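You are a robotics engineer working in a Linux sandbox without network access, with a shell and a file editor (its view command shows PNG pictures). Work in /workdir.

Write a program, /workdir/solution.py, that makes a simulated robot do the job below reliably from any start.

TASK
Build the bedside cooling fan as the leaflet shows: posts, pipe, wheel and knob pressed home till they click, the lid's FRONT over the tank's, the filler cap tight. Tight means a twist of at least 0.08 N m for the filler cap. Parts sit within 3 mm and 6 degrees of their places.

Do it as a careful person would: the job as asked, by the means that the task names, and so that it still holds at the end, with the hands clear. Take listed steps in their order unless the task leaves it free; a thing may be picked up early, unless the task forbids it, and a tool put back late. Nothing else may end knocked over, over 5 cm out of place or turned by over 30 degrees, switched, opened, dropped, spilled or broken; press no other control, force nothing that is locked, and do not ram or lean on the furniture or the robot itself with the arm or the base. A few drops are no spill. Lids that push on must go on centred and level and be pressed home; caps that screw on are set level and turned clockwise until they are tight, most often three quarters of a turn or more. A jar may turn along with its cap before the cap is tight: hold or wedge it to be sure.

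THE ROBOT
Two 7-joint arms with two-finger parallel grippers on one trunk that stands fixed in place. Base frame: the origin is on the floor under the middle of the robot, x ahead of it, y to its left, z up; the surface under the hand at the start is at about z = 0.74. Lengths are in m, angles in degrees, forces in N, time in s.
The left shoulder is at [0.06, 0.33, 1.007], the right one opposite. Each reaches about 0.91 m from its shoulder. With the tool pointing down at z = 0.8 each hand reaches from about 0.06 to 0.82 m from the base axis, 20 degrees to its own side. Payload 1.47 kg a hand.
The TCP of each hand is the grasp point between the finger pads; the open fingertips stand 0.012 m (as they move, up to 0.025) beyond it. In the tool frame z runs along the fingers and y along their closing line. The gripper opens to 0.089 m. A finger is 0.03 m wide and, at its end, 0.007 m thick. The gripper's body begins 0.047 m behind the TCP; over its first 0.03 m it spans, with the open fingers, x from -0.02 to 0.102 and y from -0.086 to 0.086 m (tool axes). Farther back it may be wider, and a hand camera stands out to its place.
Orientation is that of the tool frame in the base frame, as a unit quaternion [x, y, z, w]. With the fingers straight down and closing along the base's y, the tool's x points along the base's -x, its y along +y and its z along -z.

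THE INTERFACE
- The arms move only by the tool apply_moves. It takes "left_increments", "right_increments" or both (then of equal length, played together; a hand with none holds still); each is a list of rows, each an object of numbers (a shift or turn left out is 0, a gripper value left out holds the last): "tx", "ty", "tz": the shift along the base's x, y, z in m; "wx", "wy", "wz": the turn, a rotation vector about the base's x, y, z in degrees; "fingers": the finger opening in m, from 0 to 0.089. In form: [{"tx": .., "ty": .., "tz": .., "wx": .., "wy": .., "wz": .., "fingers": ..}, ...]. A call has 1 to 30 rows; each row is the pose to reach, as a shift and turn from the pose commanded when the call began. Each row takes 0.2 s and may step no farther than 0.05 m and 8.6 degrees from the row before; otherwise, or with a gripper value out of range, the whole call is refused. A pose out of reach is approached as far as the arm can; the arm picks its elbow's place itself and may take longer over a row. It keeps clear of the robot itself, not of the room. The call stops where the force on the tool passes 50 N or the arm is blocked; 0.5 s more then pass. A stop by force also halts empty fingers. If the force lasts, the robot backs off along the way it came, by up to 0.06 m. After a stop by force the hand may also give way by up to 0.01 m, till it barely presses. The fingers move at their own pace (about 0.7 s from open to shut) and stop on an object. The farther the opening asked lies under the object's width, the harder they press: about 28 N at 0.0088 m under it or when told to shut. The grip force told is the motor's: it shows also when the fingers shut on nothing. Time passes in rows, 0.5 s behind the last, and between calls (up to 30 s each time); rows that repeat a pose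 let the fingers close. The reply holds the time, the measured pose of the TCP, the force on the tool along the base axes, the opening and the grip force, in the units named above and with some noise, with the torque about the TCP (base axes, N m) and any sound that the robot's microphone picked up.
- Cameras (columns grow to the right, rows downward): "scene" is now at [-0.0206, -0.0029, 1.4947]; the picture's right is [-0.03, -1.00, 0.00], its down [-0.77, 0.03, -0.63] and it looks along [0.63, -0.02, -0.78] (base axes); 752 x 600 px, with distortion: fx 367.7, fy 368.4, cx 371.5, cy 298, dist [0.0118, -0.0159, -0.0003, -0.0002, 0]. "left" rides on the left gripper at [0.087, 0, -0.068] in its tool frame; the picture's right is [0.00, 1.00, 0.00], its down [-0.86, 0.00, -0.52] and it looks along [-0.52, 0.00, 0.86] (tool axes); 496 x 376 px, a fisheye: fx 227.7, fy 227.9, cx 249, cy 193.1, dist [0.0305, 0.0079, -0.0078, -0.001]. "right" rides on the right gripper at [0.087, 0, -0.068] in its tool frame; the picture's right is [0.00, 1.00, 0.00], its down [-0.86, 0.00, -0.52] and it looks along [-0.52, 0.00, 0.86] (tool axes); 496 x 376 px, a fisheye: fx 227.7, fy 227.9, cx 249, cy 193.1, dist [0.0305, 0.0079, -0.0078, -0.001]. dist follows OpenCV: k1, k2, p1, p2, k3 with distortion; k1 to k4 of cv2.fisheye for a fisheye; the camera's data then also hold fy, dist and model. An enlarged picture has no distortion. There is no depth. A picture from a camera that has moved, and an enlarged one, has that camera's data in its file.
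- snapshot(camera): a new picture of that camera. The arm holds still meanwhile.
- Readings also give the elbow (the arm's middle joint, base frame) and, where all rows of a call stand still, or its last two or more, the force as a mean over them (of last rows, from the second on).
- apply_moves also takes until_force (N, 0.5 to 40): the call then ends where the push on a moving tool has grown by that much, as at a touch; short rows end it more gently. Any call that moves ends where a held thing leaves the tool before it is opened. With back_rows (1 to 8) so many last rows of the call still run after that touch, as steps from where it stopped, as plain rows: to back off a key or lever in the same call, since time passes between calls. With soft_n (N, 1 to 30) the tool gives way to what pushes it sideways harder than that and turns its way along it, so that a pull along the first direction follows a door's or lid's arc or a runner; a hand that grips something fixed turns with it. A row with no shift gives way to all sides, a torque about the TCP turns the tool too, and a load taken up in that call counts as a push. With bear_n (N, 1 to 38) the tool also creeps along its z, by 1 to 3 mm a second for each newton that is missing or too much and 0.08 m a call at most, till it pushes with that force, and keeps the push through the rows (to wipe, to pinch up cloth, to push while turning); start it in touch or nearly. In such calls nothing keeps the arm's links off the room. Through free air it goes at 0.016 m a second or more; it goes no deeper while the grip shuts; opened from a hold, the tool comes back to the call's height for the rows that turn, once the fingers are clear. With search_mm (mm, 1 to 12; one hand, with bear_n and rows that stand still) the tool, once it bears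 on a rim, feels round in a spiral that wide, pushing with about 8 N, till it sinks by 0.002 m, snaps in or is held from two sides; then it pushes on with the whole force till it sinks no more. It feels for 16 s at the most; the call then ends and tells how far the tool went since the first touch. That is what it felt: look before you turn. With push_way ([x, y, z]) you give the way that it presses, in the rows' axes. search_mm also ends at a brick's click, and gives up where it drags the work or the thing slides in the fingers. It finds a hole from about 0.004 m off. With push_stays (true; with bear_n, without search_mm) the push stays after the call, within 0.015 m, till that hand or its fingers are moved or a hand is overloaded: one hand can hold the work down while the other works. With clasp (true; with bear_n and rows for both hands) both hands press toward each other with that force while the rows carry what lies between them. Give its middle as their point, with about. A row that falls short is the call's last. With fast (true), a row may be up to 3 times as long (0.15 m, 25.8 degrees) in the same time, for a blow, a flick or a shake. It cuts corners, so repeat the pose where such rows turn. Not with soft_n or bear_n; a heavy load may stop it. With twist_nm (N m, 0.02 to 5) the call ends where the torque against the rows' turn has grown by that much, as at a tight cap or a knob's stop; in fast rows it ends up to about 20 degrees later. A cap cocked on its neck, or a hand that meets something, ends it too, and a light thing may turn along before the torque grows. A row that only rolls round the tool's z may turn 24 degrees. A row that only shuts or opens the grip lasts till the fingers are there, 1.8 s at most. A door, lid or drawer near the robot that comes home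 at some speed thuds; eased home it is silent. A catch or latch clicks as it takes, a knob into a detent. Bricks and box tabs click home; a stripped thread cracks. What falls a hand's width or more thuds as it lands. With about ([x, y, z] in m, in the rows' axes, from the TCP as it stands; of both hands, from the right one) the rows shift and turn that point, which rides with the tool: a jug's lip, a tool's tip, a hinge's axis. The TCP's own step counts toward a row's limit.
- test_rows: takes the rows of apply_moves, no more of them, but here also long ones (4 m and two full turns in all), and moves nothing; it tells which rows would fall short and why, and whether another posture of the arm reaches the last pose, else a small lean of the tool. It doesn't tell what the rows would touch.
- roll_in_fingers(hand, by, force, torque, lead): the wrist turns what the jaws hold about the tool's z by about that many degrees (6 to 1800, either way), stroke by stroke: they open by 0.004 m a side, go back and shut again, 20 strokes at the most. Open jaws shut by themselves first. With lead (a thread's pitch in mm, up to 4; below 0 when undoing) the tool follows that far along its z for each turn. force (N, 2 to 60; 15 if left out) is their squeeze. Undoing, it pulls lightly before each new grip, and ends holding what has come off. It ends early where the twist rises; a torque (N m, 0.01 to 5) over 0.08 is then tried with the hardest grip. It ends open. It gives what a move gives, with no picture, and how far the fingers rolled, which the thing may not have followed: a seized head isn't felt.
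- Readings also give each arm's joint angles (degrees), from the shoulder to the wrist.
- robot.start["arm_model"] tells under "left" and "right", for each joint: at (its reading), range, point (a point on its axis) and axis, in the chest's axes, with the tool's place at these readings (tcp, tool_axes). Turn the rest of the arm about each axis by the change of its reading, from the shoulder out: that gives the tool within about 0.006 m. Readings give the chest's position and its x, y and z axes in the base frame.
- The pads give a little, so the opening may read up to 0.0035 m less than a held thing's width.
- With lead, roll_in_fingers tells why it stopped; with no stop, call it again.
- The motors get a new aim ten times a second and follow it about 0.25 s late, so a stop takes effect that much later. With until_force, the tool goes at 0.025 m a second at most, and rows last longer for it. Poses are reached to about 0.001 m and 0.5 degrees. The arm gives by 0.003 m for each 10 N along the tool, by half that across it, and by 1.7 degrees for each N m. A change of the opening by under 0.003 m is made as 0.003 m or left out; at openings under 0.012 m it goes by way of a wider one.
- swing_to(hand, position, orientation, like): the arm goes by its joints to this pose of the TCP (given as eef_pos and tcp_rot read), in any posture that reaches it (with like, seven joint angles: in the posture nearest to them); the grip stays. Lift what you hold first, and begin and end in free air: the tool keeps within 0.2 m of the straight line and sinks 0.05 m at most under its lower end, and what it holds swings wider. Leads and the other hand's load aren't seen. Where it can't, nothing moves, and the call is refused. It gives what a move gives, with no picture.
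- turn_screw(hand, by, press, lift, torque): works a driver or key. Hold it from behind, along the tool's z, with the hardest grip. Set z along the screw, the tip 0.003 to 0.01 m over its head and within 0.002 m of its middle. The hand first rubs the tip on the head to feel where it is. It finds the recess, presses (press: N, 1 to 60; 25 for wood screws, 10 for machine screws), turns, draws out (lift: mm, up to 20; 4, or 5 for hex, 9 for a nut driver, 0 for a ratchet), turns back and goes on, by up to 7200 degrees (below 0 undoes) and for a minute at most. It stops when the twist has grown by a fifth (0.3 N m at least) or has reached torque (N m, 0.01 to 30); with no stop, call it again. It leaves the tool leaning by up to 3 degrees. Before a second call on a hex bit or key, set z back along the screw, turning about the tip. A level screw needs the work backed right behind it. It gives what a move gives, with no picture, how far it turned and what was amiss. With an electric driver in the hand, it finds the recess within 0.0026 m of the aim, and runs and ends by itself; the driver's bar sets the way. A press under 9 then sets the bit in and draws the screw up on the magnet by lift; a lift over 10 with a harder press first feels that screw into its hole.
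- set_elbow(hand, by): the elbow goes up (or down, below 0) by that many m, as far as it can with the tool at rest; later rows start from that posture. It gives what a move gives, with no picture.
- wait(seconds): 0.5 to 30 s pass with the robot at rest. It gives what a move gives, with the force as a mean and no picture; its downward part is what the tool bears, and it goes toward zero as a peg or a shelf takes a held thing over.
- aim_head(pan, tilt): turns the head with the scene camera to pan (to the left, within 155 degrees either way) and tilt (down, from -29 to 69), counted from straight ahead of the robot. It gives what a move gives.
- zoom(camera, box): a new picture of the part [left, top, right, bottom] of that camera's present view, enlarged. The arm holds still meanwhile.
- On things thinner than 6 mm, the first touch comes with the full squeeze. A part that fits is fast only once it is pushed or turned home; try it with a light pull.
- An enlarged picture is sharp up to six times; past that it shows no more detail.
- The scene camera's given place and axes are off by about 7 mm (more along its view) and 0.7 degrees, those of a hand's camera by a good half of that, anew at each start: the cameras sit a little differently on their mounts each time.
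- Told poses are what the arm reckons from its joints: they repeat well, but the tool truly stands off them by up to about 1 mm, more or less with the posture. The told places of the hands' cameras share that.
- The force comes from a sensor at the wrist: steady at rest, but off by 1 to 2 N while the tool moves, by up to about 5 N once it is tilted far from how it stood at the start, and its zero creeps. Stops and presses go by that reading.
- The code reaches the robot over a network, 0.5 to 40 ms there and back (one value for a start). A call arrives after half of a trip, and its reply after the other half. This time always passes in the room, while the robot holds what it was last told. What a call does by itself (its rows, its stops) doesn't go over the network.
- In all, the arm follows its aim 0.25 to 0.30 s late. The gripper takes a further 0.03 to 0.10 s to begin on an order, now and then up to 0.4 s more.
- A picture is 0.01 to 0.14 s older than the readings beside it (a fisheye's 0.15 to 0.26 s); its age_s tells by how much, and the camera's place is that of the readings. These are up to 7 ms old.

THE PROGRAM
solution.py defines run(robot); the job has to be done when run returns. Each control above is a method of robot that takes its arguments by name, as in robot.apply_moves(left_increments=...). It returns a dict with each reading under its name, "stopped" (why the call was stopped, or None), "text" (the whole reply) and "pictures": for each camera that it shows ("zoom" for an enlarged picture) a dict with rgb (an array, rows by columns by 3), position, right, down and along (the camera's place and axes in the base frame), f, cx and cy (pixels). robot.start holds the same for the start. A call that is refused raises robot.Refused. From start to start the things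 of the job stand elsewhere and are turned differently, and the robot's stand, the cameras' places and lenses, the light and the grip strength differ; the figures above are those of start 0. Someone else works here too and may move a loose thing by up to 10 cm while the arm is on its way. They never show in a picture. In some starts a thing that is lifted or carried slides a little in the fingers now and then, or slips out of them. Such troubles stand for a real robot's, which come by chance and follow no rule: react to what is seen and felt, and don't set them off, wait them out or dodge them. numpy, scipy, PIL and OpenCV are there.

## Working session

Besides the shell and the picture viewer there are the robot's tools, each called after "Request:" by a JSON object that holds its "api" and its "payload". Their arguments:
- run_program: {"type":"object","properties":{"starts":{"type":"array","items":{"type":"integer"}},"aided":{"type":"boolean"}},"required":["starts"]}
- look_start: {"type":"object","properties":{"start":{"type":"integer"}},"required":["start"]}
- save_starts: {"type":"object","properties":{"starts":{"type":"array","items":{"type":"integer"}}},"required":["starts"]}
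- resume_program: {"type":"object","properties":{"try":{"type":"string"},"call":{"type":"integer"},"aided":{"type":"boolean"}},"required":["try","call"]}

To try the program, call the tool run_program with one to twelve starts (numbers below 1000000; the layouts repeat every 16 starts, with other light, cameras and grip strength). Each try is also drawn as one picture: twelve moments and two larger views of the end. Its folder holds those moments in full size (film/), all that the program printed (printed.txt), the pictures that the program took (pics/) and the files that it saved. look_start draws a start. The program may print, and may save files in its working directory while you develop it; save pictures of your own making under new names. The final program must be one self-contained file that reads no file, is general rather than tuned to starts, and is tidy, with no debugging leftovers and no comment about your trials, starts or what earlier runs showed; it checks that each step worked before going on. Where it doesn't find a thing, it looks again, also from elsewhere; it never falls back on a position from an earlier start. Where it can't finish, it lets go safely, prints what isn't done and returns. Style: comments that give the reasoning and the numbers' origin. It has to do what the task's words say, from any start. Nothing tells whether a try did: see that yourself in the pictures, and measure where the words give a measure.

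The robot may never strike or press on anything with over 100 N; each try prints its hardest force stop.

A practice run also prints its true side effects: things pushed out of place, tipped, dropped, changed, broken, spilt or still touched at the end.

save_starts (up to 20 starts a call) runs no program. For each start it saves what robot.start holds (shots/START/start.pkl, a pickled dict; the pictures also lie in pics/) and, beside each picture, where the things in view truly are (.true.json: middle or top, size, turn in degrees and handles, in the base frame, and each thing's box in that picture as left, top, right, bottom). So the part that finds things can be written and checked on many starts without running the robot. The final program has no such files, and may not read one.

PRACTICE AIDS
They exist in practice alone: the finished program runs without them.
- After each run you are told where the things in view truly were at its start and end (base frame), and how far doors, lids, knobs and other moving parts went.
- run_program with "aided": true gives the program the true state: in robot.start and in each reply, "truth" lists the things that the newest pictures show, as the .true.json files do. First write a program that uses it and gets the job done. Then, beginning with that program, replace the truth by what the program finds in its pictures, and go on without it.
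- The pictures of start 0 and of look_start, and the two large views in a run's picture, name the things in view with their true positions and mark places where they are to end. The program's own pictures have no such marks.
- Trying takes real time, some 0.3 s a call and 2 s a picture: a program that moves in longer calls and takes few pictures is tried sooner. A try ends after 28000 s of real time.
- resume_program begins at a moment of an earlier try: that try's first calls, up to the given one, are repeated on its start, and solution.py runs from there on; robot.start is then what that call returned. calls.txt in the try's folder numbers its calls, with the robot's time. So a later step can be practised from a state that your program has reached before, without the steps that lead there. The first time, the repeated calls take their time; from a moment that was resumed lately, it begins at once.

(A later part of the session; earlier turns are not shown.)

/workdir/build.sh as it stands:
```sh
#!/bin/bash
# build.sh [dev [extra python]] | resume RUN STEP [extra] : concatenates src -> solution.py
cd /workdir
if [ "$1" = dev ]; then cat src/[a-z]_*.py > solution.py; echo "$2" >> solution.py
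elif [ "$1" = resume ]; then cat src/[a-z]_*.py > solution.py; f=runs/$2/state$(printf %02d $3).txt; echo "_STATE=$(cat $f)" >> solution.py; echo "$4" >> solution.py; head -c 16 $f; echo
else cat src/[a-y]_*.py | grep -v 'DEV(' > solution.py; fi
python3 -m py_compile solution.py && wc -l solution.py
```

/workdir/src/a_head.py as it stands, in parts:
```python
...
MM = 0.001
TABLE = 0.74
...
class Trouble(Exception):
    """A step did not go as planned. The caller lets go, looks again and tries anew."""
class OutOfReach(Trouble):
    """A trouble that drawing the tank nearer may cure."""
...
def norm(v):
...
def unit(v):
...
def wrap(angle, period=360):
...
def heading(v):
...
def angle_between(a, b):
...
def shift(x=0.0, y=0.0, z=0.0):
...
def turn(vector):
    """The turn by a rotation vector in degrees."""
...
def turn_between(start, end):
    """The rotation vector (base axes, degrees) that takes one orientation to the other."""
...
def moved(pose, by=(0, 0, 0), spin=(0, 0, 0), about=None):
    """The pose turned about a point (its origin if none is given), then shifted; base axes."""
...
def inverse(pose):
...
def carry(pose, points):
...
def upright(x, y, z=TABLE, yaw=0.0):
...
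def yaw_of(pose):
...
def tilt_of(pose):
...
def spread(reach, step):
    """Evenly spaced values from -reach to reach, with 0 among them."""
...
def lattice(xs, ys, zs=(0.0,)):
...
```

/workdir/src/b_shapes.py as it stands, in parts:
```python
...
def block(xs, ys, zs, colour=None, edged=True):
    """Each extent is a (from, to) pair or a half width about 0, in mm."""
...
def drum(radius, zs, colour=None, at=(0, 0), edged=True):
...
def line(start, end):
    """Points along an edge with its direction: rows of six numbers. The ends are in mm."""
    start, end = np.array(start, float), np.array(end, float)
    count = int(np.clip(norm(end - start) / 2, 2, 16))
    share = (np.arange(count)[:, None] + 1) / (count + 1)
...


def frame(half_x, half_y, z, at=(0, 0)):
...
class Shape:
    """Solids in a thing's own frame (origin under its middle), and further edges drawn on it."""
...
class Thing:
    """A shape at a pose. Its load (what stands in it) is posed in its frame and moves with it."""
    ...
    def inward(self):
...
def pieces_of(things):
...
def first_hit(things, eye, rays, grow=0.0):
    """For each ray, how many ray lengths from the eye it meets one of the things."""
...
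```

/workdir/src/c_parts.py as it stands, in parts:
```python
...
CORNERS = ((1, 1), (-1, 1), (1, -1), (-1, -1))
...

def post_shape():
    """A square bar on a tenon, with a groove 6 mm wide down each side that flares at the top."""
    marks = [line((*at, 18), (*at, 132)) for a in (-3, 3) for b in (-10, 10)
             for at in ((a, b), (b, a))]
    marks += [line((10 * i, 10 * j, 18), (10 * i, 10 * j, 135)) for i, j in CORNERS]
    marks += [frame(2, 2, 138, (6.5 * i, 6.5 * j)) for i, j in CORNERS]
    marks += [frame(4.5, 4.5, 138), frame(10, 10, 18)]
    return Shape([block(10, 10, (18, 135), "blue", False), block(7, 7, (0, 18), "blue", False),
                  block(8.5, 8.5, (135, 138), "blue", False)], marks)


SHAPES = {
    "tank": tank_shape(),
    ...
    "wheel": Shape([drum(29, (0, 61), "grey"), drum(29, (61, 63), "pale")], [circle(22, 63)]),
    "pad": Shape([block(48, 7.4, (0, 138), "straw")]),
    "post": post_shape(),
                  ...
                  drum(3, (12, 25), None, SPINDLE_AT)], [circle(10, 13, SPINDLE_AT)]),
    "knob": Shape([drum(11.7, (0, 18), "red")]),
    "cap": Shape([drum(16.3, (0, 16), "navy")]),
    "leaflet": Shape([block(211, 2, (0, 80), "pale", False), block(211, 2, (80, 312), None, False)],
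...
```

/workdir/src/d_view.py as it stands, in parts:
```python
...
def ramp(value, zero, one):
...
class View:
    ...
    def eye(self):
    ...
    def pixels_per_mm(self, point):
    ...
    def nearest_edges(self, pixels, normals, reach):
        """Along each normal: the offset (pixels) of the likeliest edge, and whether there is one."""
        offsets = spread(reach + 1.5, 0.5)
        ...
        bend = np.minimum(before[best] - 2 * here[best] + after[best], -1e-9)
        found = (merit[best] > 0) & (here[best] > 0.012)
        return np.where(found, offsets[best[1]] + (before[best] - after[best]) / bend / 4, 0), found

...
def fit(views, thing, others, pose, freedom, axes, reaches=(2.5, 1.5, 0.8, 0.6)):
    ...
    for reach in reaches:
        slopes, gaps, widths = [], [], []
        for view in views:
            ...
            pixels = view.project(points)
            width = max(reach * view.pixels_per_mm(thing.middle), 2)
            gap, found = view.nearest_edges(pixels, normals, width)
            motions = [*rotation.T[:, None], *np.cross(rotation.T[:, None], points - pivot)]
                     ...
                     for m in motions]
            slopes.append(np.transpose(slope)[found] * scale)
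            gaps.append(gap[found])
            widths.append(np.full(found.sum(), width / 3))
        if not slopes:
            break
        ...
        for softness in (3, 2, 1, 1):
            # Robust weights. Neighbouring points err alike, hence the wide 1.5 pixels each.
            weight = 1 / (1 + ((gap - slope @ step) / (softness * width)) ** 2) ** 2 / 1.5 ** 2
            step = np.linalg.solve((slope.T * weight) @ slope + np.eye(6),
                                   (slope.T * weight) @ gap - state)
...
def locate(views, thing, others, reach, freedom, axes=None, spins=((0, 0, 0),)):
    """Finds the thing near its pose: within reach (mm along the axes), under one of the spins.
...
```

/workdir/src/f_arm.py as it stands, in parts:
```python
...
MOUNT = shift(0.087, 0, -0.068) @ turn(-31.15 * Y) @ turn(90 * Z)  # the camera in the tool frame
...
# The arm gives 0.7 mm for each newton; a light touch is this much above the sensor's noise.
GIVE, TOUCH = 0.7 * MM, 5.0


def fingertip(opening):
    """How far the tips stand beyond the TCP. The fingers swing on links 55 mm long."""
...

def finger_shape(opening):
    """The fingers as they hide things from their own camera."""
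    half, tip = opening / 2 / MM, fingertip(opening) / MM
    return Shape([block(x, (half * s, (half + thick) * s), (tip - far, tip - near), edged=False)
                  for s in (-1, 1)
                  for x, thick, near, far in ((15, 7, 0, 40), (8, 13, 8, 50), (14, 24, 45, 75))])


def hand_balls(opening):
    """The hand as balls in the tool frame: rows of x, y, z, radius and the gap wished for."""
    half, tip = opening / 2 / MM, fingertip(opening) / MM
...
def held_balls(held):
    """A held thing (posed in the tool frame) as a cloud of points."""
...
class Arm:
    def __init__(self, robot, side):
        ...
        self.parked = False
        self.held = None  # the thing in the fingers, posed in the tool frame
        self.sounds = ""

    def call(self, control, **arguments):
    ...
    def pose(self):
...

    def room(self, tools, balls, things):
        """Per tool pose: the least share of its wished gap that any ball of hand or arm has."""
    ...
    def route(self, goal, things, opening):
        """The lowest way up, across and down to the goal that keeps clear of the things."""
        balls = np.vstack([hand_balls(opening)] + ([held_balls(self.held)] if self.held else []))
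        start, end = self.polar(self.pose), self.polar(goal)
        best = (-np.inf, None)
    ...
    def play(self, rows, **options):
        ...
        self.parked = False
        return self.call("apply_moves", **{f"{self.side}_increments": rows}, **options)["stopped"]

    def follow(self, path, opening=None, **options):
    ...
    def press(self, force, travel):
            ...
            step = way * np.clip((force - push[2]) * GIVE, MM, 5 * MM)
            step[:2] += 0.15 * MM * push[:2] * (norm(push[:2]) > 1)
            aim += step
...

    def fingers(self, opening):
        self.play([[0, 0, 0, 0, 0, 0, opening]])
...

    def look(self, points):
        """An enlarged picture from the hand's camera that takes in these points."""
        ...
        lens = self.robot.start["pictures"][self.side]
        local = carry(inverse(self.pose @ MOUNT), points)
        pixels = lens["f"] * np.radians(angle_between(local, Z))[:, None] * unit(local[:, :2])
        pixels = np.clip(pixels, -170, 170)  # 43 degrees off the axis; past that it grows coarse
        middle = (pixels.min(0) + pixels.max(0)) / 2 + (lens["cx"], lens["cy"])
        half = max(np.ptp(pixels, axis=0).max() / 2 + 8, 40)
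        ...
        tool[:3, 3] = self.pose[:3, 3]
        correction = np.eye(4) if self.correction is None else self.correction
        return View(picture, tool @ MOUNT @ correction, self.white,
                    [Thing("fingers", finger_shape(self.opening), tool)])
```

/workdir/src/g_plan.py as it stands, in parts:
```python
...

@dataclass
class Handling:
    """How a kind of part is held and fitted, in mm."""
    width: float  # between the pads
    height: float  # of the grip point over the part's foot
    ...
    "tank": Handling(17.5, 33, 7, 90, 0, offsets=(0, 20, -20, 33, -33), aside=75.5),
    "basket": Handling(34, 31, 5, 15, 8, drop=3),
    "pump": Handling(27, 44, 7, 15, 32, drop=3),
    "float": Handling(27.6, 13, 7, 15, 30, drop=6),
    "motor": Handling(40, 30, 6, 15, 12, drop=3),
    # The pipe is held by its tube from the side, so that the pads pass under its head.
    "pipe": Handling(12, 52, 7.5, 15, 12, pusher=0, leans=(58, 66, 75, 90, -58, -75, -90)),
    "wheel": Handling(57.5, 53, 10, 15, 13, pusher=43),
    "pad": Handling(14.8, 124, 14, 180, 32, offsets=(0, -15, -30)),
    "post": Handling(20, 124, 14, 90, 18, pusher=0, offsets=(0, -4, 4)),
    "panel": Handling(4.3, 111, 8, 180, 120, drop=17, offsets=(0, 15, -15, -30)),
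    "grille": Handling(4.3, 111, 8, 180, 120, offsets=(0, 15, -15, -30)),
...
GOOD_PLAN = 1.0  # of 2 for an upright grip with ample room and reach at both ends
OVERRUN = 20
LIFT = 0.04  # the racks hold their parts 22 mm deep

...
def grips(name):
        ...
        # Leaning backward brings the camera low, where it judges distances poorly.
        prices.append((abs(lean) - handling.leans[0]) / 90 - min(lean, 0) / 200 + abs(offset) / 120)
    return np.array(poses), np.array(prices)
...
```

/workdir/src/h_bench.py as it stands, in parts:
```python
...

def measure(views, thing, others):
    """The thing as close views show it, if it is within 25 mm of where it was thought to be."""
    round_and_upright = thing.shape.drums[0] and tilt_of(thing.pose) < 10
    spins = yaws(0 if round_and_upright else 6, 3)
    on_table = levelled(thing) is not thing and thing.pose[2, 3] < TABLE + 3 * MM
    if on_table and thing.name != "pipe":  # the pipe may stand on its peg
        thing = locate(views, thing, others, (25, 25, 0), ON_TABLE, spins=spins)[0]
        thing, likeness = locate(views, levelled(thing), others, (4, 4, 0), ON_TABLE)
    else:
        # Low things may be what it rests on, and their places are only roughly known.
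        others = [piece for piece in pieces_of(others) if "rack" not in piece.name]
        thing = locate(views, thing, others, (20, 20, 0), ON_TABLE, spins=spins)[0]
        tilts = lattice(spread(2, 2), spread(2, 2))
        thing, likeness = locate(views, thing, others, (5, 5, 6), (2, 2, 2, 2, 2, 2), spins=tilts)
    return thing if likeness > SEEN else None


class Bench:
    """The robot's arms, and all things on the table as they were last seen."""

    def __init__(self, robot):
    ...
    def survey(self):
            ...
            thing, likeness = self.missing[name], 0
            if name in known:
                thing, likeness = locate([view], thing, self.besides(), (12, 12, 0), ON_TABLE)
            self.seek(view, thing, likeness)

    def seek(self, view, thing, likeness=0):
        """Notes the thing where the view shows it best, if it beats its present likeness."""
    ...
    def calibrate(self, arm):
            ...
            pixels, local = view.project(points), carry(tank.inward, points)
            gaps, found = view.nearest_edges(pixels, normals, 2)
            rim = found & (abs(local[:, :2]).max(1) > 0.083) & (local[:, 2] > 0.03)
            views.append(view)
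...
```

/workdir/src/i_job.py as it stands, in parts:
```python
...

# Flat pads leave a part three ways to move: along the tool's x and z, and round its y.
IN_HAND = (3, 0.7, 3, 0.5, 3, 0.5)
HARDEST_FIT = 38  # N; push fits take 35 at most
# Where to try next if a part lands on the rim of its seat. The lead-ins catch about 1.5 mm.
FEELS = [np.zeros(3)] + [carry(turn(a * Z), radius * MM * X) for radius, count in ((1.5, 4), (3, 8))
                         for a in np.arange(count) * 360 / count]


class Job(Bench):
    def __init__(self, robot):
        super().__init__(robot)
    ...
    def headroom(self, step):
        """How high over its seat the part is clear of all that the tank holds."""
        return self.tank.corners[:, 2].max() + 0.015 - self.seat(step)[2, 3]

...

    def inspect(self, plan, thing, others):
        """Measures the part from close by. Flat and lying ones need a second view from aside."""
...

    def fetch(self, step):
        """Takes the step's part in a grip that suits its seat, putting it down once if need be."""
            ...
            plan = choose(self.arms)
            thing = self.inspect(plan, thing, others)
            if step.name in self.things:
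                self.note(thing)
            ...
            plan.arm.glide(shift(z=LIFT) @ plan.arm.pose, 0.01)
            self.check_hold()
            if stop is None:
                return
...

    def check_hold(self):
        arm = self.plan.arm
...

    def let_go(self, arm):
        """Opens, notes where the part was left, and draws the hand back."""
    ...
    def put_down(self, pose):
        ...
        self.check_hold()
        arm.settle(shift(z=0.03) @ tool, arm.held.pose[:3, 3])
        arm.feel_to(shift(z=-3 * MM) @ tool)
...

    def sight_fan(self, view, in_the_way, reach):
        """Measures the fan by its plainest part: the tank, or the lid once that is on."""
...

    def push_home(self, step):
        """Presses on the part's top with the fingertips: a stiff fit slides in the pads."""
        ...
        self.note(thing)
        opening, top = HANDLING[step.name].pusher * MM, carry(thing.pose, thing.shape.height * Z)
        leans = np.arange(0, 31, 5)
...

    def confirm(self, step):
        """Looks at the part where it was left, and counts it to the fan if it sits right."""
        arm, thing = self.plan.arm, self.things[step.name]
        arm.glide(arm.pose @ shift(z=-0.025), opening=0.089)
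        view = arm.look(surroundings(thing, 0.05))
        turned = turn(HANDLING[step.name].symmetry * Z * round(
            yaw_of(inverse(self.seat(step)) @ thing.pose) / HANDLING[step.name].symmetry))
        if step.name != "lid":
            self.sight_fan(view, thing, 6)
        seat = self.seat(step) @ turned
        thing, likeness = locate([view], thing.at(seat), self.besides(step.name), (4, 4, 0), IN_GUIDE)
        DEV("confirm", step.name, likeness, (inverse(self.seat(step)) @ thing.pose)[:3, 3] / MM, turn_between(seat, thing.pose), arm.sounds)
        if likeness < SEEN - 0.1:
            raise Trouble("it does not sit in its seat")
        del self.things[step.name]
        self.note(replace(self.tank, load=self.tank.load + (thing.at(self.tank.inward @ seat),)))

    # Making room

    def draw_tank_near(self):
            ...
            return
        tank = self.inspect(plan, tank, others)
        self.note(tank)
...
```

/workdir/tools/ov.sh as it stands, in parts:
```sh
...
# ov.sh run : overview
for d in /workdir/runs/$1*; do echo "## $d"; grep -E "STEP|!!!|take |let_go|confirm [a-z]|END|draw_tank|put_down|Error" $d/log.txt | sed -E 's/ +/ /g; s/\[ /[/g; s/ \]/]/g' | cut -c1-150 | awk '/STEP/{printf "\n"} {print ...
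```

View /workdir/tmp/a.png

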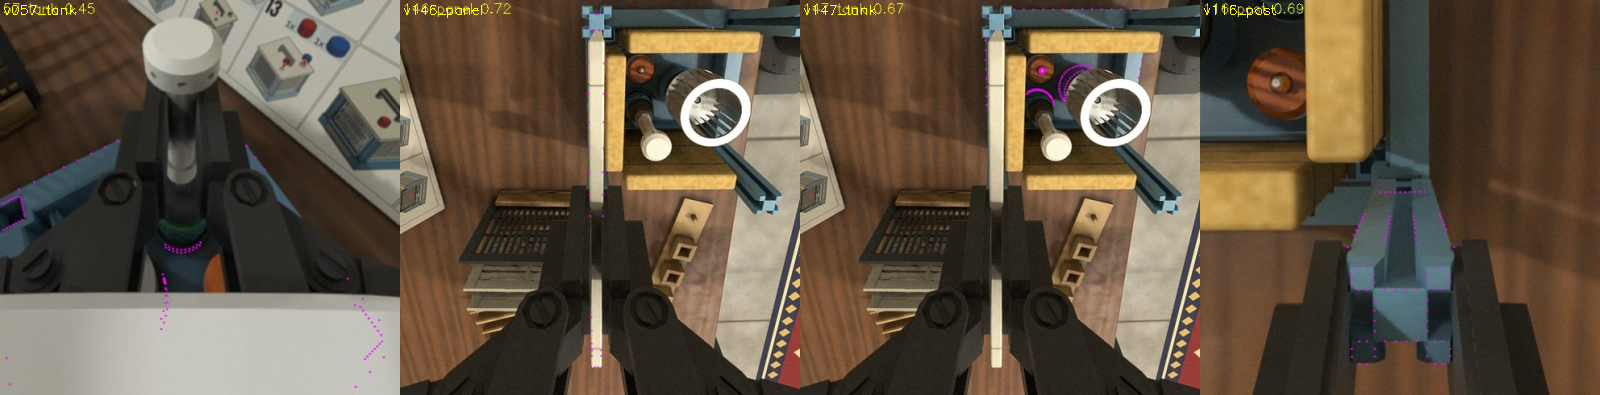

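```bash
cd /workdir && python3 - <<'E'
import sys; sys.path.insert(0,'tools')
from sub import *
sub('b_shapes.py','norm(end - start) / 2, 2, 16)','norm(end - start) / 2, 6, 16)')
between('c_parts.py','def post_shape','SHAPES = {','''def post_shape():
    """A square bar on a tenon, with a groove 6 mm wide down each side that flares at the top."""
    marks = [line((*at, 18), (*at, 134)) for a in (-3, 3) for b in (-10, 10)
             for at in ((a, b), (b, a))]
    marks += [line((10 * i, 10 * j, 18), (10 * i, 10 * j, 134)) for i, j in CORNERS]
    marks += [frame(2, 2, 138, (7 * i, 7 * j))[1::2] for i, j in CORNERS]
    marks += [frame(5, 5, 138), frame(10, 10, 18)]
    return Shape([block(10, 10, (18, 134), "blue", False), block(7, 7, (0, 18), "blue", False),
                  block(9, 9, (134, 138), "blue", False)], marks)


''')
sub('c_parts.py','''    "pad": Shape([block(48, 7.4, (0, 138), "straw")]),''','''    # Rounded edges make a pad look half a mm smaller all round than it is.
    "pad": Shape([block(47.6, 7.3, (0.5, 137.5), "straw")],
                 [frame(48.3, 7.8, z) for z in (23, 69, 115)]),''',
'drum(11.7, (0, 18), "red")','drum(12, (0, 18), "red")','Shape([drum(16.3, (0, 16), "navy")])','Shape([drum(16.5, (0, 16), "navy"), drum(14.5, (16, 18), "navy")])')
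sub('d_view.py','''        """Along each normal: the offset (pixels) of the likeliest edge, and whether there is one."""''','''        """Along each normal: the offset (pixels) of the likeliest edge, and how clear it is."""''',
'''        found = (merit[best] > 0) & (here[best] > 0.012)
        return np.where(found, offsets[best[1]] + (before[best] - after[best]) / bend / 4, 0), found''',
'''        clear = (merit[best] > 0) * ramp(here[best], 0.01, 0.05)
        return np.where(clear, offsets[best[1]] + (before[best] - after[best]) / bend / 4, 0), clear''',
'slopes, gaps, widths = [], [], []','slopes, gaps, widths, trusts = [], [], [], []',
'''            width = max(reach * view.pixels_per_mm(thing.middle), 2)
            gap, found = view''','''            sharpness = view.pixels_per_mm(points.mean(0))
            width = max(reach * sharpness, 2)
            gap, clear = view''','''            slopes.append(np.transpose(slope)[found] * scale)
            gaps.append(gap[found])
            widths.append(np.full(found.sum(), width / 3))
''','''            slopes.append(np.transpose(slope) * scale)
            gaps.append(gap)
            widths.append(np.full(len(gap), width / 3))
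            # Neighbouring points err alike, so each counts as if good to 1.5 pixels and 0.7 mm.
            trusts.append(clear / (1.5 ** 2 + (0.7 * sharpness) ** 2))
''','''            # Robust weights. Neighbouring points err alike, hence the wide 1.5 pixels each.
            weight = 1 / (1 + ((gap - slope @ step) / (softness * width)) ** 2) ** 2 / 1.5 ** 2
''','''            weight = np.hstack(trusts) / (1 + ((gap - slope @ step) / (softness * width)) ** 2) ** 2
''')
sub('h_bench.py','''            gaps, found = view.nearest_edges(pixels, normals, 2)
            rim = found & ''','''            gaps, clear = view.nearest_edges(pixels, normals, 2)
            rim = (clear > 0.2) & ''')
between('f_arm.py','def finger_shape','def hand_balls','''def finger_shape(opening):
    """The fingers, their links and the gripper's body as they hide things from their own camera."""
    half, tip = opening / 2 / MM, fingertip(opening) / MM
    return Shape([block(x, (half * s, (half + thick) * s), (tip - far, tip - near), edged=False)
                  for s in (-1, 1) for x, thick, near, far
                  in ((15, 7, 0, 40), (8, 13, 8, 50), (14, 24, 45, 75), (14, 48, 64, 100))]
                 + [block(28, 55, (-160, -49), edged=False)])


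''')
sub('f_arm.py','''        return self.call("apply_moves", **{f"{self.side}_increments": rows}, **options)["stopped"]
''','''        stopped = self.call("apply_moves", **{f"{self.side}_increments": rows}, **options)["stopped"]
        if self.held and self.opening < self.held_width - 3 * MM:
            raise Trouble("it has slipped out of the fingers")
        return stopped
''','''        self.held = None  # the thing in the fingers, posed in the tool frame
''','''        self.held, self.held_width = None, 0  # the thing in the fingers, posed in the tool frame
''','step[:2] += 0.15 * MM * push[:2] * (norm(push[:2]) > 1)','step[:2] += 0.2 * MM * push[:2] * (norm(push[:2]) > 0.6)',
'''    def fingers(self, opening):''','''    def contact_side(self):
        """After a touch from above: where the contact lies from the TCP, by the torque of a nudge."""
        rest = self.reading("wrist_torque")
        self.play([[0, 0, -2 * MM, 0, 0, 0]])
        torque = self.reading("wrist_torque") - rest
        self.play([[0, 0, 5 * MM, 0, 0, 0]])
        return np.cross(Z, torque + rest - self.reading("wrist_torque"))

    def fingers(self, opening):''',
'''    def look(self, points):''','''    def sees(self, tool, points, things):
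        """Which of the points the hand's camera would see with the tool at this pose."""
        camera = tool @ MOUNT
        things = [*things, Thing("fingers", finger_shape(self.opening), tool)]
        things += [self.held.at(tool @ self.held.pose)] if self.held else []
        return ((abs(fisheye(carry(inverse(camera), points))).max(1) < WIDEST_LOOK)
                & (first_hit(things, camera[:3, 3], points - camera[:3, 3], -0.3 * MM) > 1))

    def look(self, points):''',
'''        local = carry(inverse(self.pose @ MOUNT), points)
        pixels = lens["f"] * np.radians(angle_between(local, Z))[:, None] * unit(local[:, :2])
        pixels = np.clip(pixels, -170, 170)  # 43 degrees off the axis; past that it grows coarse
''','''        correction = np.eye(4) if self.correction is None else self.correction
        angles = fisheye(carry(inverse(self.pose @ MOUNT @ correction), points))
        pixels = lens["f"] * np.radians(np.clip(angles, -WIDEST_LOOK, WIDEST_LOOK))
''','''        correction = np.eye(4) if self.correction is None else self.correction
        return View''','''        return View''','''def fingertip(opening):''','''def fisheye(points):
    """How many degrees to the right of a camera's axis and below it the points lie (its frame)."""
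    return angle_between(points, Z)[:, None] * unit(points[:, :2])


def fingertip(opening):''','''GIVE, TOUCH = 0.7 * MM, 5.0
''','''GIVE, TOUCH = 0.7 * MM, 4.0
WIDEST_LOOK = 43  # degrees off the camera's axis; past that an enlarged picture grows coarse
''','''        rest = self.reading("wrist_torque")
        self.play([[0, 0, -2 * MM, 0, 0, 0]])
        torque = self.reading("wrist_torque") - rest
        self.play([[0, 0, 5 * MM, 0, 0, 0]])
        return np.cross(Z, torque + rest - self.reading("wrist_torque"))''','''        self.play([[0, 0, -2 * MM, 0, 0, 0]])
        torque = self.reading("wrist_torque")
        self.play([[0, 0, 5 * MM, 0, 0, 0]])
        return np.cross(Z, torque - self.reading("wrist_torque"))''')
sub('g_plan.py','OVERRUN = 20\n','','120, drop=17','120, drop=6','''

@dataclass
class Step:''','''FLAT = ("pad", "panel", "grille")


@dataclass
class Step:''','Handling(57.5, 53, 10, 15, 13,','Handling(57.5, 53, 10, 15, 15,','Handling(34, 31, 5, 15, 8, drop=3)','Handling(34, 31, 5, 15, 8)','15, 32, drop=3)','15, 32)','15, 12, drop=3)','15, 12)','15, 30, drop=6)','15, 30, drop=3)','abs(offset) / 120','abs(offset) / 80')
between('h_bench.py','def measure','class Bench','''def measure(views, thing, others):
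    """The thing as close views show it, if it is within 25 mm of where it was thought to be."""
    stands, height = tilt_of(thing.pose) < 5, thing.pose[2, 3] - TABLE
    if not stands:  # it may lie on a rack, whose model is only a rough block
        others = [piece for piece in pieces_of(others) if "rack" not in piece.name]
    spins = yaws(0 if stands and thing.shape.drums[0] else 6, 3)
    found = locate(views, thing, others, (25, 25, 0), ON_TABLE, spins=spins)[0]
    found = found.at(shift(z=(thing.pose - found.pose)[2, 3]) @ found.pose)
    if stands and thing.name in FLAT:  # a slot lets it lean, but only sideways
        found, likeness = locate(views, found, others, (4, 5, 0), (2, 2, 0.4, 2, 0.1, 1),
                                 found.pose @ shift(*thing.shape.middle), spread(3, 1)[:, None] * X)
    elif stands and height < 0.01 and thing.name != "pipe":  # the pipe may stand on its peg
        found, likeness = locate(views, found, others, (4, 4, 0), (2, 2, 0.3, 0.1, 0.1, 2))
    else:
        found, likeness = locate(views, found, others, (5, 5, 6), (2, 2, 2, 2, 2, 2),
                                 spins=lattice(spread(2, 2), spread(2, 2)))
    return found if likeness > SEEN else None


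''')
sub('h_bench.py','''            self.seek(view, thing, likeness)

''','''            self.seek(view, thing, likeness)

''','''            if name in known:
''','''            if "rack" in name and not thing.load:  # too dull to be found, and needed no more
                self.note(thing)
                continue
            if name in known:
''')
between('i_job.py','# Flat pads leave','class Job','''HARDEST_FIT = 38  # N; push fits take 35 at most
SNAP_WAY = 4.5 * MM  # a push fit grips over this last stretch
# Where to try next if a part lands on the rim of its seat. The lead-ins catch about 1.5 mm.
FEELS = [np.zeros(3)] + [carry(turn(a * Z), radius * MM * X) for radius, count in ((2, 5), (4, 8))
                         for a in np.arange(count) * 360 / count]


''')
between('i_job.py','    def inspect','    def fetch','''    def inspect(self, arm, front, thing, others):
        """Measures the part from this pose. Flat and lying ones need a second view from aside."""
        stands, everything = [front], others + [thing]
        if thing.name in (*FLAT, "pipe") or tilt_of(thing.pose) > 10:
            sides = np.array([shift(z=0.03) @ front @ shift(x, y)
                              for x in (0, -0.04) for y in (0.075, -0.075)])
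            sight = [1 + sum(arm.sees(side, thing.corners, others)) for side in sides]
            free = (arm.posture(sides)[2] < 1) & (arm.room(sides, hand_balls(0.089), everything) > 0.7)
            if free.any():
                stands.insert(0, sides[np.argmax(free * sight)])
        views = []
        for stand in stands:
            arm.travel(stand, everything, min(HANDLING[thing.name].width * MM + 0.04, 0.089))
            views.append(arm.look(surroundings(thing, 0.02)))
        thing = measure(views, thing, others)
        if thing is None:
            raise Trouble("it is not where it should be")
        return thing

    def take(self, plan, thing, others):
        arm, width = plan.arm, HANDLING[thing.name].width * MM
        tool = plan.source @ plan.grip
        arm.travel(tool @ shift(z=-STAND_BACK), others + [thing], width + TAKING_PLAY)
        arm.glide(tool @ shift(z=-0.045))
        if arm.feel_to(tool) > 3 * MM:
            raise Trouble("the fingers met something on their way")
        arm.settle(tool)
        # The pads centre the part between them; along them it stays where it is.
        off = inverse(arm.pose) @ tool
        held = shift(*off[:3, 3] * (1, 0, 1)) @ turn(turn_between(np.eye(4), off) * Y) @ inverse(plan.grip)
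        arm.fingers(0)
        if abs(arm.opening - width) > 3 * MM:
            arm.fingers(width + TAKING_PLAY)
            raise Trouble("the fingers missed it")
        arm.held, arm.held_width, self.plan = thing.at(held), arm.opening, plan
        self.things = {other.name: other for other in others}

''')
sub('i_job.py','''            thing = self.inspect(plan, thing, others)
''','''            back = STAND_BACK + 0.06 * (step.name == "lid")
            thing = self.inspect(self.use(plan.arm), plan.source @ plan.grip @ shift(z=-back),
                                 thing, others)
''','''            self.check_hold()
''','','''        self.check_hold()
        arm.settle(shift(z=0.03)''','''        arm.settle(shift(z=0.03)''','tank = self.inspect(plan, tank, others)','tank = self.inspect(self.use(plan.arm), tank.pose @ plan.grip @ shift(z=-STAND_BACK), tank, others)')
between('i_job.py','    def check_hold','    def let_go','')
between('i_job.py','    def sight_fan','    def push_home','''    def landmarks(self):
        """The fan's crisp and rigid parts as one thing, points on their edges, and its other parts."""
        tank = levelled(self.tank)
        lids = [piece for piece in tank.pieces if piece.name == "lid"]
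        marks = lids[0] if lids else replace(tank, load=tuple(p for p in tank.load if p.name == "post"))
        points = np.vstack([carry(piece.pose, piece.shape.edges[::3, :3]) for piece in marks.pieces])
        names = {piece.name for piece in marks.pieces}
        return marks, points, [piece for piece in tank.pieces if piece.name not in names]

    def overlook(self, arm, above):
        """A pose near this one from which the hand and its load hide little of the fan."""
        away = unit((above @ MOUNT)[:3, 1] * (1, 1, 0))
        tools = np.array([moved(above, back * away + rise * Z)
                          for rise in (0, 0.06) for back in (0, 0.04, 0.08, 0.12)])
        points, things = self.landmarks()[1], self.besides()
        sight = np.array([1 + sum(arm.sees(tool, points, things)) for tool in tools])
        free = (arm.posture(tools)[2] < 1) & (arm.room(tools, arm.balls(arm.opening), things) > 0.5)
        return tools[np.argmax(free * np.minimum(sight, 60) * (1 - 3 * norm((tools - above)[:, :3, 3])))]

    def sight_fan(self, arm, reach):
        """Measures the fan with the hand that works on it, unless that sees too little of it."""
        marks, points, rest = self.landmarks()
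        points = points[arm.sees(arm.pose, points, self.besides())]
        if len(points) < 20:
            return
        view = arm.look((points[:, None] + lattice((-1, 1), (-1, 1)) * reach * MM).reshape(-1, 3))
        rest += self.besides("tank") + ([arm.held.at(arm.pose @ arm.held.pose)] if arm.held else [])
        seen, likeness = locate([view], marks, rest, (reach, reach, 0), AT_REST,
                                spins=yaws(reach / 4, 1.5))
        if likeness < SEEN:
            raise Trouble("the tank is not where it was")
        self.note(self.tank.at(seen.pose @ marks.inward @ levelled(self.tank).pose))

    def sight_held(self, arm, thorough):
        """Measures how far the part has slid down, and if thorough, any other way it has moved."""
        held, things = arm.held.at(arm.pose @ arm.held.pose), self.besides()
        views = [arm.look(held.corners)]
        pads = upright(*carry(arm.pose, (fingertip(arm.opening) - 0.01) * Z),
                       heading(arm.pose[:3, 1]) - 90)
        freedom = (0.8, 0.5, 3, 0.4, 0.4, 0.4) if thorough else (0.1, 0.1, 3, 0.05, 0.05, 0.05)
        if thorough and held.name in FLAT:  # seen edge-on, all hangs on the corner under the camera
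            feet = carry(held.pose, lattice((-0.5, 0.5), [0]) * held.shape.size)
            foot = feet[norm(feet - views[0].eye).argmin()]
            views.append(arm.look(foot + lattice((-0.02, 0.02), (-0.02, 0.02), (0, 0.06))))
        found, likeness = locate(views, held, things, (0, 0, 12), freedom, pads)
        if thorough:
            # Flat pads leave a part three ways to move: along them, down, and round their normal.
            knocked, better = locate(views, held, things, (6, 0, 12), (3, 0.7, 3, 0.5, 3, 0.5), pads,
                                     spread(10, 1.25)[:, None] * Y)
            if better > likeness + 0.07:
                found, likeness = knocked, better
        if likeness > SEEN - 0.1:  # it is known to be there, but lies in the hand's shadow
            arm.held = found.at(inverse(arm.pose) @ found.pose)

    def find_way_in(self, arm, step, tool):
        """Lowers the part onto its seat. Returns how high above that it comes to rest."""
        handling, aside = HANDLING[step.name], np.zeros(3)
        entry = handling.entry * MM
        inside = (entry + SNAP_WAY * (handling.pusher is not None)) / 2
        for number, feel in enumerate(FEELS):
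            along, across = self.seat(step)[:3, :2].T
            aside = along * (aside @ along) + across * (feel @ across) / 3 if step.name in FLAT else feel
            arm.settle(shift(*aside) @ tool(entry + 4 * MM), arm.held.pose[:3, 3])
            lowest = shift(z=(tool(handling.drop * MM or -6 * MM) - arm.pose)[2, 3]) @ arm.pose
            # A flat part touches with a corner, and 5 N there would turn it in the fingers.
            arm.feel_to(lowest, 2.5 if step.name in FLAT else TOUCH, 0.0015)
            if step.name not in FLAT and (arm.pose - tool(inside))[2, 3] > 0:
                arm.press(9, 4 * MM)  # on a lead-in it now slides to the middle
                arm.feel_to(shift(z=(lowest - arm.pose)[2, 3]) @ arm.pose, step=0.0015)
            high = (arm.pose - tool(0))[2, 3]
            DEV("feel", number, aside / MM, "high", high / MM)
            if high < -5 * MM:
                raise Trouble("it has missed its seat")
            if high < min(inside, 0.012):
                return high
            if step.name in FLAT:
                aside = aside - 1.2 * MM * np.sign(arm.contact_side() @ along) * along
            arm.glide(shift(z=entry + 4 * MM - (arm.pose - tool(0))[2, 3]) @ arm.pose)
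            if number % 4 == 0:
                self.sight_held(arm, False)
        raise Trouble("it does not find its way in")

    def deliver(self, step):
        arm, handling = self.use(self.plan.arm), HANDLING[step.name]
        merits, targets = rate_end(arm, step.name, arm.held.inward[None], self.seat(step),
                                   self.besides(), LEAVING_PLAY, self.headroom(step),
                                   (handling.drop + 2) * MM)
        if np.isinf(merits[0]):
            self.put_down(self.plan.source)
            raise OutOfReach("its seat cannot be reached in this grip")
        turned = inverse(self.seat(step)) @ targets[0]

        def tool(height):
            return shift(z=height) @ self.seat(step) @ turned @ arm.held.inward

        arm.travel(self.overlook(arm, tool(self.headroom(step))), self.besides())
        self.sight_held(arm, True)
        self.sight_fan(arm, 10)
        arm.glide(tool(self.headroom(step)))
        if arm.feel_to(tool((handling.entry + 10) * MM)) > 7 * MM:
            raise Trouble("it met something on its way down")
        self.sight_fan(arm, 3)
        arm.sounds = ""
        high = self.find_way_in(arm, step, tool)
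        if handling.pusher is not None:
            arm.press(HARDEST_FIT, max(high, SNAP_WAY) + 2 * MM)
        elif high > (handling.drop + 1.5) * MM:
            arm.press(10, high)
        if step.name == "cap":
            self.screw_down(arm)
        self.let_go(arm)
        if handling.pusher is not None and not arm.clicked:
            self.push_home(step)

''')
sub('f_arm.py','''        balls = np.vstack([hand_balls(opening)] + ([held_balls(self.held)] if self.held else []))
        start, end = self.polar(self.pose), self.polar(goal)''','''        balls, start, end = self.balls(opening), self.polar(self.pose), self.polar(goal)''','''    def room(self''','''    def balls(self, opening):
        return np.vstack([hand_balls(opening)] + ([held_balls(self.held)] if self.held else []))

    def room(self''')
sub('i_job.py',"opening, top = HANDLING[step.name].pusher * MM, carry(thing.pose, thing.shape.height * Z)","opening = HANDLING[step.name].pusher * MM","+ 0.015 - self.seat","+ 0.022 - self.seat")
between('i_job.py','    def confirm','    # Making room','''    def confirm(self, step):
        """Counts the part to the fan if it has clicked, or if a look shows it in its seat."""
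        arm, symmetry = self.plan.arm, HANDLING[step.name].symmetry
        yaw = yaw_of(inverse(self.seat(step)) @ self.things[step.name].pose)
        seated = self.things[step.name].at(self.seat(step) @ turn((yaw - wrap(yaw, symmetry)) * Z))
        if HANDLING[step.name].pusher is None:
            back = 0.025 + 0.06 * (step.name == "lid")
            found = self.inspect(arm, arm.pose @ shift(z=-back), seated, self.besides(step.name))
            self.note(found)
            DEV("confirm", step.name, (found.middle - seated.middle) @ seated.pose[:3, :3] / MM, turn_between(seated.pose, found.pose) @ seated.pose[:3, :3], arm.sounds)
            if norm(found.middle - seated.middle) > 3.5 * MM or tilt_of(found.pose) > 5:
                raise Trouble("it does not sit right")
        del self.things[step.name]
        self.note(replace(self.tank, load=(*self.tank.load, seated.at(self.tank.inward @ seated.pose))))

''')
E
sed -i 's/|let_go|/|feel |let_go|/' tools/ov.sh
./build.sh dev
```

```text
1806 solution.py
```

Request:
{"api": "run_program", "payload": {"starts": [28,17,20,25], "aided": true}}

```text
start 28: the program ran to its end; ended at 1016 s after 663 calls; force stops 0; side effects: none; picture: runs/015_start28/film.png
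truly, at the start (base frame, m): fan tank middle [0.594, 0.104, 0.771], turned -104.0 degrees; pump basket middle [0.445, -0.081, 0.758], turned -180.0 degrees; water pump middle [0.511, -0.162, 0.771], turned 30.0 degrees; level float middle [0.526, -0.458, 0.751], turned 109.0 degrees; fan motor middle [0.41, 0.227, 0.767], turned 40.0 degrees; straw pad middle [0.631, 0.53, 0.815], turned 6.0 degrees; straw pad middle [0.636, 0.485, 0.815], turned 6.0 degrees; straw pad middle [0.64, 0.439, 0.815], turned 6.0 degrees; louvred side panel middle [0.672, 0.359, 0.805], turned 8.0 degrees; louvred side panel middle [0.678, 0.317, 0.805], turned 8.0 degrees; louvred side panel middle [0.682, 0.283, 0.805], turned 8.0 degrees; front grille middle [0.687, 0.246, 0.805], turned 8.0 degrees; fan lid middle [0.638, -0.252, 0.762], turned -92.0 degrees; sprinkler pipe middle [0.516, 0.264, 0.791], turned -90.0 degrees; blower wheel middle [0.647, -0.081, 0.771], turned -90.0 degrees; corner post middle [0.516, 0.464, 0.817], turned -90.0 degrees
truly, at the end (base frame, m): fan tank middle [0.49, 0.049, 0.771], turned -95.0 degrees; pump basket middle [0.515, 0.071, 0.766], turned -140.0 degrees; water pump middle [0.515, 0.07, 0.783], turned 70.0 degrees; level float middle [0.514, 0.021, 0.783], turned 164.0 degrees; fan motor middle [0.463, 0.052, 0.796], turned 20.0 degrees; straw pad middle [0.495, 0.107, 0.817], turned -5.0 degrees; straw pad middle [0.486, -0.008, 0.817], turned -5.0 degrees; straw pad middle [0.547, 0.044, 0.817], turned -95.0 degrees; louvred side panel middle [0.561, 0.044, 0.839], turned -95.0 degrees; louvred side panel middle [0.484, -0.023, 0.839], turned -5.0 degrees; louvred side panel middle [0.682, 0.283, 0.805], turned 8.0 degrees; front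 grille middle [0.687, 0.246, 0.805], turned 8.0 degrees; fan lid middle [0.638, -0.252, 0.762], turned -92.0 degrees; sprinkler pipe middle [0.515, 0.07, 0.848], turned -110.0 degrees; blower wheel middle [0.463, 0.052, 0.842], turned -57.0 degrees; corner post middle [0.424, 0.127, 0.831], turned -95.0 degrees
wheel: it did not click
panel: it does not sit right
panel: no grip suits both its place and its seat
panel: no grip suits both its place and its seat
panel: no grip suits both its place and its seat
panel: no grip suits both its place and its seat
panel: no grip suits both its place and its seat
Not done: panel, panel, grille, lid, knob, cap

start 17: the program ran to its end; ended at 958 s after 612 calls; force stops 0; side effects: none; picture: runs/015_start17/film.png
truly, at the start (base frame, m): fan tank middle [0.648, 0.081, 0.771], turned -100.0 degrees; pump basket middle [0.416, 0.129, 0.758], turned -170.0 degrees; water pump middle [0.508, 0.062, 0.771], turned -163.0 degrees; level float middle [0.459, -0.007, 0.751], turned -164.0 degrees; fan motor middle [0.493, -0.273, 0.767], turned 73.0 degrees; straw pad middle [0.625, 0.537, 0.815], turned -27.0 degrees; straw pad middle [0.604, 0.496, 0.815], turned -27.0 degrees; straw pad middle [0.583, 0.455, 0.815], turned -27.0 degrees; louvred side panel middle [0.572, 0.38, 0.805], turned 2.0 degrees; louvred side panel middle [0.574, 0.338, 0.805], turned 2.0 degrees; louvred side panel middle [0.575, 0.304, 0.805], turned 2.0 degrees; front grille middle [0.577, 0.266, 0.805], turned 2.0 degrees; fan lid middle [0.648, -0.247, 0.762], turned -78.0 degrees; sprinkler pipe middle [0.503, 0.169, 0.75], turned -64.0 degrees; blower wheel middle [0.663, -0.076, 0.771], turned 17.0 degrees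; corner post middle [0.456, 0.481, 0.817], turned -99.0 degrees
truly, at the end (base frame, m): fan tank middle [0.494, 0.054, 0.771], turned -92.0 degrees; pump basket middle [0.519, 0.078, 0.766], turned -173.0 degrees; water pump middle [0.519, 0.078, 0.783], turned -150.0 degrees; level float middle [0.52, 0.028, 0.783], turned -134.0 degrees; fan motor middle [0.468, 0.056, 0.796], turned 144.0 degrees; straw pad middle [0.552, 0.052, 0.817], turned -92.0 degrees; straw pad middle [0.493, -0.003, 0.817], turned -2.0 degrees; straw pad middle [0.497, 0.112, 0.817], turned -2.0 degrees; louvred side panel middle [0.566, 0.053, 0.839], turned -92.0 degrees; louvred side panel middle [0.491, -0.018, 0.84], turned -2.0 degrees; louvred side panel middle [0.576, 0.305, 0.805], turned 4.0 degrees; front grille middle [0.578, 0.267, 0.805], turned 4.0 degrees; fan lid middle [0.648, -0.247, 0.762], turned -78.0 degrees; sprinkler pipe middle [0.519, 0.078, 0.848], turned -122.0 degrees; blower wheel middle [0.468, 0.056, 0.842], turned 27.0 degrees; corner post middle [0.425, 0.129, 0.831], turned -92.0 degrees
panel: it does not sit right
panel: no grip suits both its place and its seat
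panel: no grip suits both its place and its seat
panel: no grip suits both its place and its seat
panel: no grip suits both its place and its seat
panel: no grip suits both its place and its seat
Not done: panel, panel, grille, lid, knob, cap

start 20: the program ran to its end; ended at 972 s after 610 calls; force stops 0; side effects: none; picture: runs/015_start20/film.png
truly, at the start (base frame, m): fan tank middle [0.685, 0.059, 0.771], turned -110.0 degrees; pump basket middle [0.436, 0.098, 0.758], turned -65.0 degrees; water pump middle [0.51, -0.424, 0.771], turned -81.0 degrees; level float middle [0.486, -0.12, 0.751], turned 86.0 degrees; fan motor middle [0.576, -0.098, 0.767], turned 7.0 degrees; straw pad middle [0.751, 0.474, 0.815], turned 16.0 degrees; straw pad middle [0.764, 0.43, 0.815], turned 16.0 degrees; straw pad middle [0.777, 0.386, 0.815], turned 16.0 degrees; louvred side panel middle [0.703, 0.318, 0.805], turned -3.0 degrees; louvred side panel middle [0.701, 0.276, 0.805], turned -3.0 degrees; louvred side panel middle [0.699, 0.242, 0.805], turned -3.0 degrees; front grille middle [0.697, 0.204, 0.805], turned -3.0 degrees; fan lid middle [0.714, -0.24, 0.762], turned -86.0 degrees; sprinkler pipe middle [0.521, 0.087, 0.75], turned -56.0 degrees; blower wheel middle [0.714, -0.098, 0.771], turned -92.0 degrees; corner post middle [0.537, 0.428, 0.817], turned -107.0 degrees
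truly, at the end (base frame, m): fan tank middle [0.542, 0.046, 0.771], turned -93.0 degrees; pump basket middle [0.568, 0.068, 0.766], turned 7.0 degrees; level float middle [0.567, 0.019, 0.783], turned 108.0 degrees; fan motor middle [0.515, 0.047, 0.796], turned 49.0 degrees; straw pad middle [0.545, 0.104, 0.817], turned -3.0 degrees; straw pad middle [0.539, -0.012, 0.817], turned -4.0 degrees; straw pad middle [0.6, 0.042, 0.817], turned -94.0 degrees; louvred side panel middle [0.614, 0.041, 0.839], turned -93.0 degrees; louvred side panel middle [0.537, -0.026, 0.839], turned -3.0 degrees; louvred side panel middle [0.699, 0.242, 0.805], turned -3.0 degrees; front grille middle [0.697, 0.204, 0.805], turned -3.0 degrees; fan lid middle [0.714, -0.24, 0.762], turned -86.0 degrees; sprinkler pipe middle [0.568, 0.067, 0.848], turned -78.0 degrees; blower wheel middle [0.515, 0.047, 0.842], turned -50.0 degrees; corner post middle [0.474, 0.122, 0.831], turned -93.0 degrees; corner post middle [0.466, -0.022, 0.831], turned 177.0 degrees
panel: it does not sit right
panel: no grip suits both its place and its seat
panel: no grip suits both its place and its seat
panel: no grip suits both its place and its seat
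panel: no grip suits both its place and its seat
panel: no grip suits both its place and its seat
Not done: panel, panel, grille, lid, knob, cap

start 25: the program ran to its end; ended at 954 s after 622 calls; force stops 0; side effects: none; picture: runs/015_start25/film.png
truly, at the start (base frame, m): fan tank middle [0.654, 0.01, 0.771], turned -82.0 degrees; pump basket middle [0.417, -0.113, 0.758], turned 128.0 degrees; water pump middle [0.478, -0.092, 0.771], turned 170.0 degrees; level float middle [0.425, -0.224, 0.751], turned 151.0 degrees; fan motor middle [0.423, -0.007, 0.767], turned 0.0 degrees; straw pad middle [0.723, 0.453, 0.815], turned -31.0 degrees; straw pad middle [0.699, 0.413, 0.815], turned -31.0 degrees; straw pad middle [0.675, 0.374, 0.815], turned -31.0 degrees; louvred side panel middle [0.671, 0.256, 0.805], turned -5.0 degrees; louvred side panel middle [0.667, 0.214, 0.805], turned -5.0 degrees; louvred side panel middle [0.665, 0.181, 0.805], turned -5.0 degrees; front grille middle [0.661, 0.143, 0.805], turned -5.0 degrees; fan lid middle [0.61, -0.355, 0.762], turned -88.0 degrees; sprinkler pipe middle [0.435, 0.069, 0.75], turned 146.0 degrees; blower wheel middle [0.57, -0.143, 0.771], turned 160.0 degrees; corner post middle [0.522, 0.391, 0.817], turned -94.0 degrees
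truly, at the end (base frame, m): fan tank middle [0.486, 0.051, 0.771], turned -92.0 degrees; pump basket middle [0.511, 0.073, 0.766], turned 155.0 degrees; water pump middle [0.511, 0.073, 0.783], turned -178.0 degrees; level float middle [0.511, 0.023, 0.783], turned 86.0 degrees; fan motor middle [0.458, 0.052, 0.796], turned -4.0 degrees; straw pad middle [0.489, 0.108, 0.817], turned -3.0 degrees; straw pad middle [0.482, -0.007, 0.817], turned -3.0 degrees; straw pad middle [0.543, 0.048, 0.817], turned -93.0 degrees; louvred side panel middle [0.557, 0.047, 0.839], turned -93.0 degrees; louvred side panel middle [0.482, -0.021, 0.839], turned -3.0 degrees; louvred side panel middle [0.665, 0.181, 0.805], turned -5.0 degrees; front grille middle [0.661, 0.143, 0.805], turned -5.0 degrees; fan lid middle [0.61, -0.355, 0.762], turned -88.0 degrees; sprinkler pipe middle [0.511, 0.073, 0.848], turned -83.0 degrees; blower wheel middle [0.458, 0.052, 0.842], turned 153.0 degrees; corner post middle [0.417, 0.126, 0.831], turned -93.0 degrees
panel: it does not sit right
panel: no grip suits both its place and its seat
panel: no grip suits both its place and its seat
panel: no grip suits both its place and its seat
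panel: no grip suits both its place and its seat
panel: no grip suits both its place and its seat
Not done: panel, panel, grille, lid, knob, cap
```

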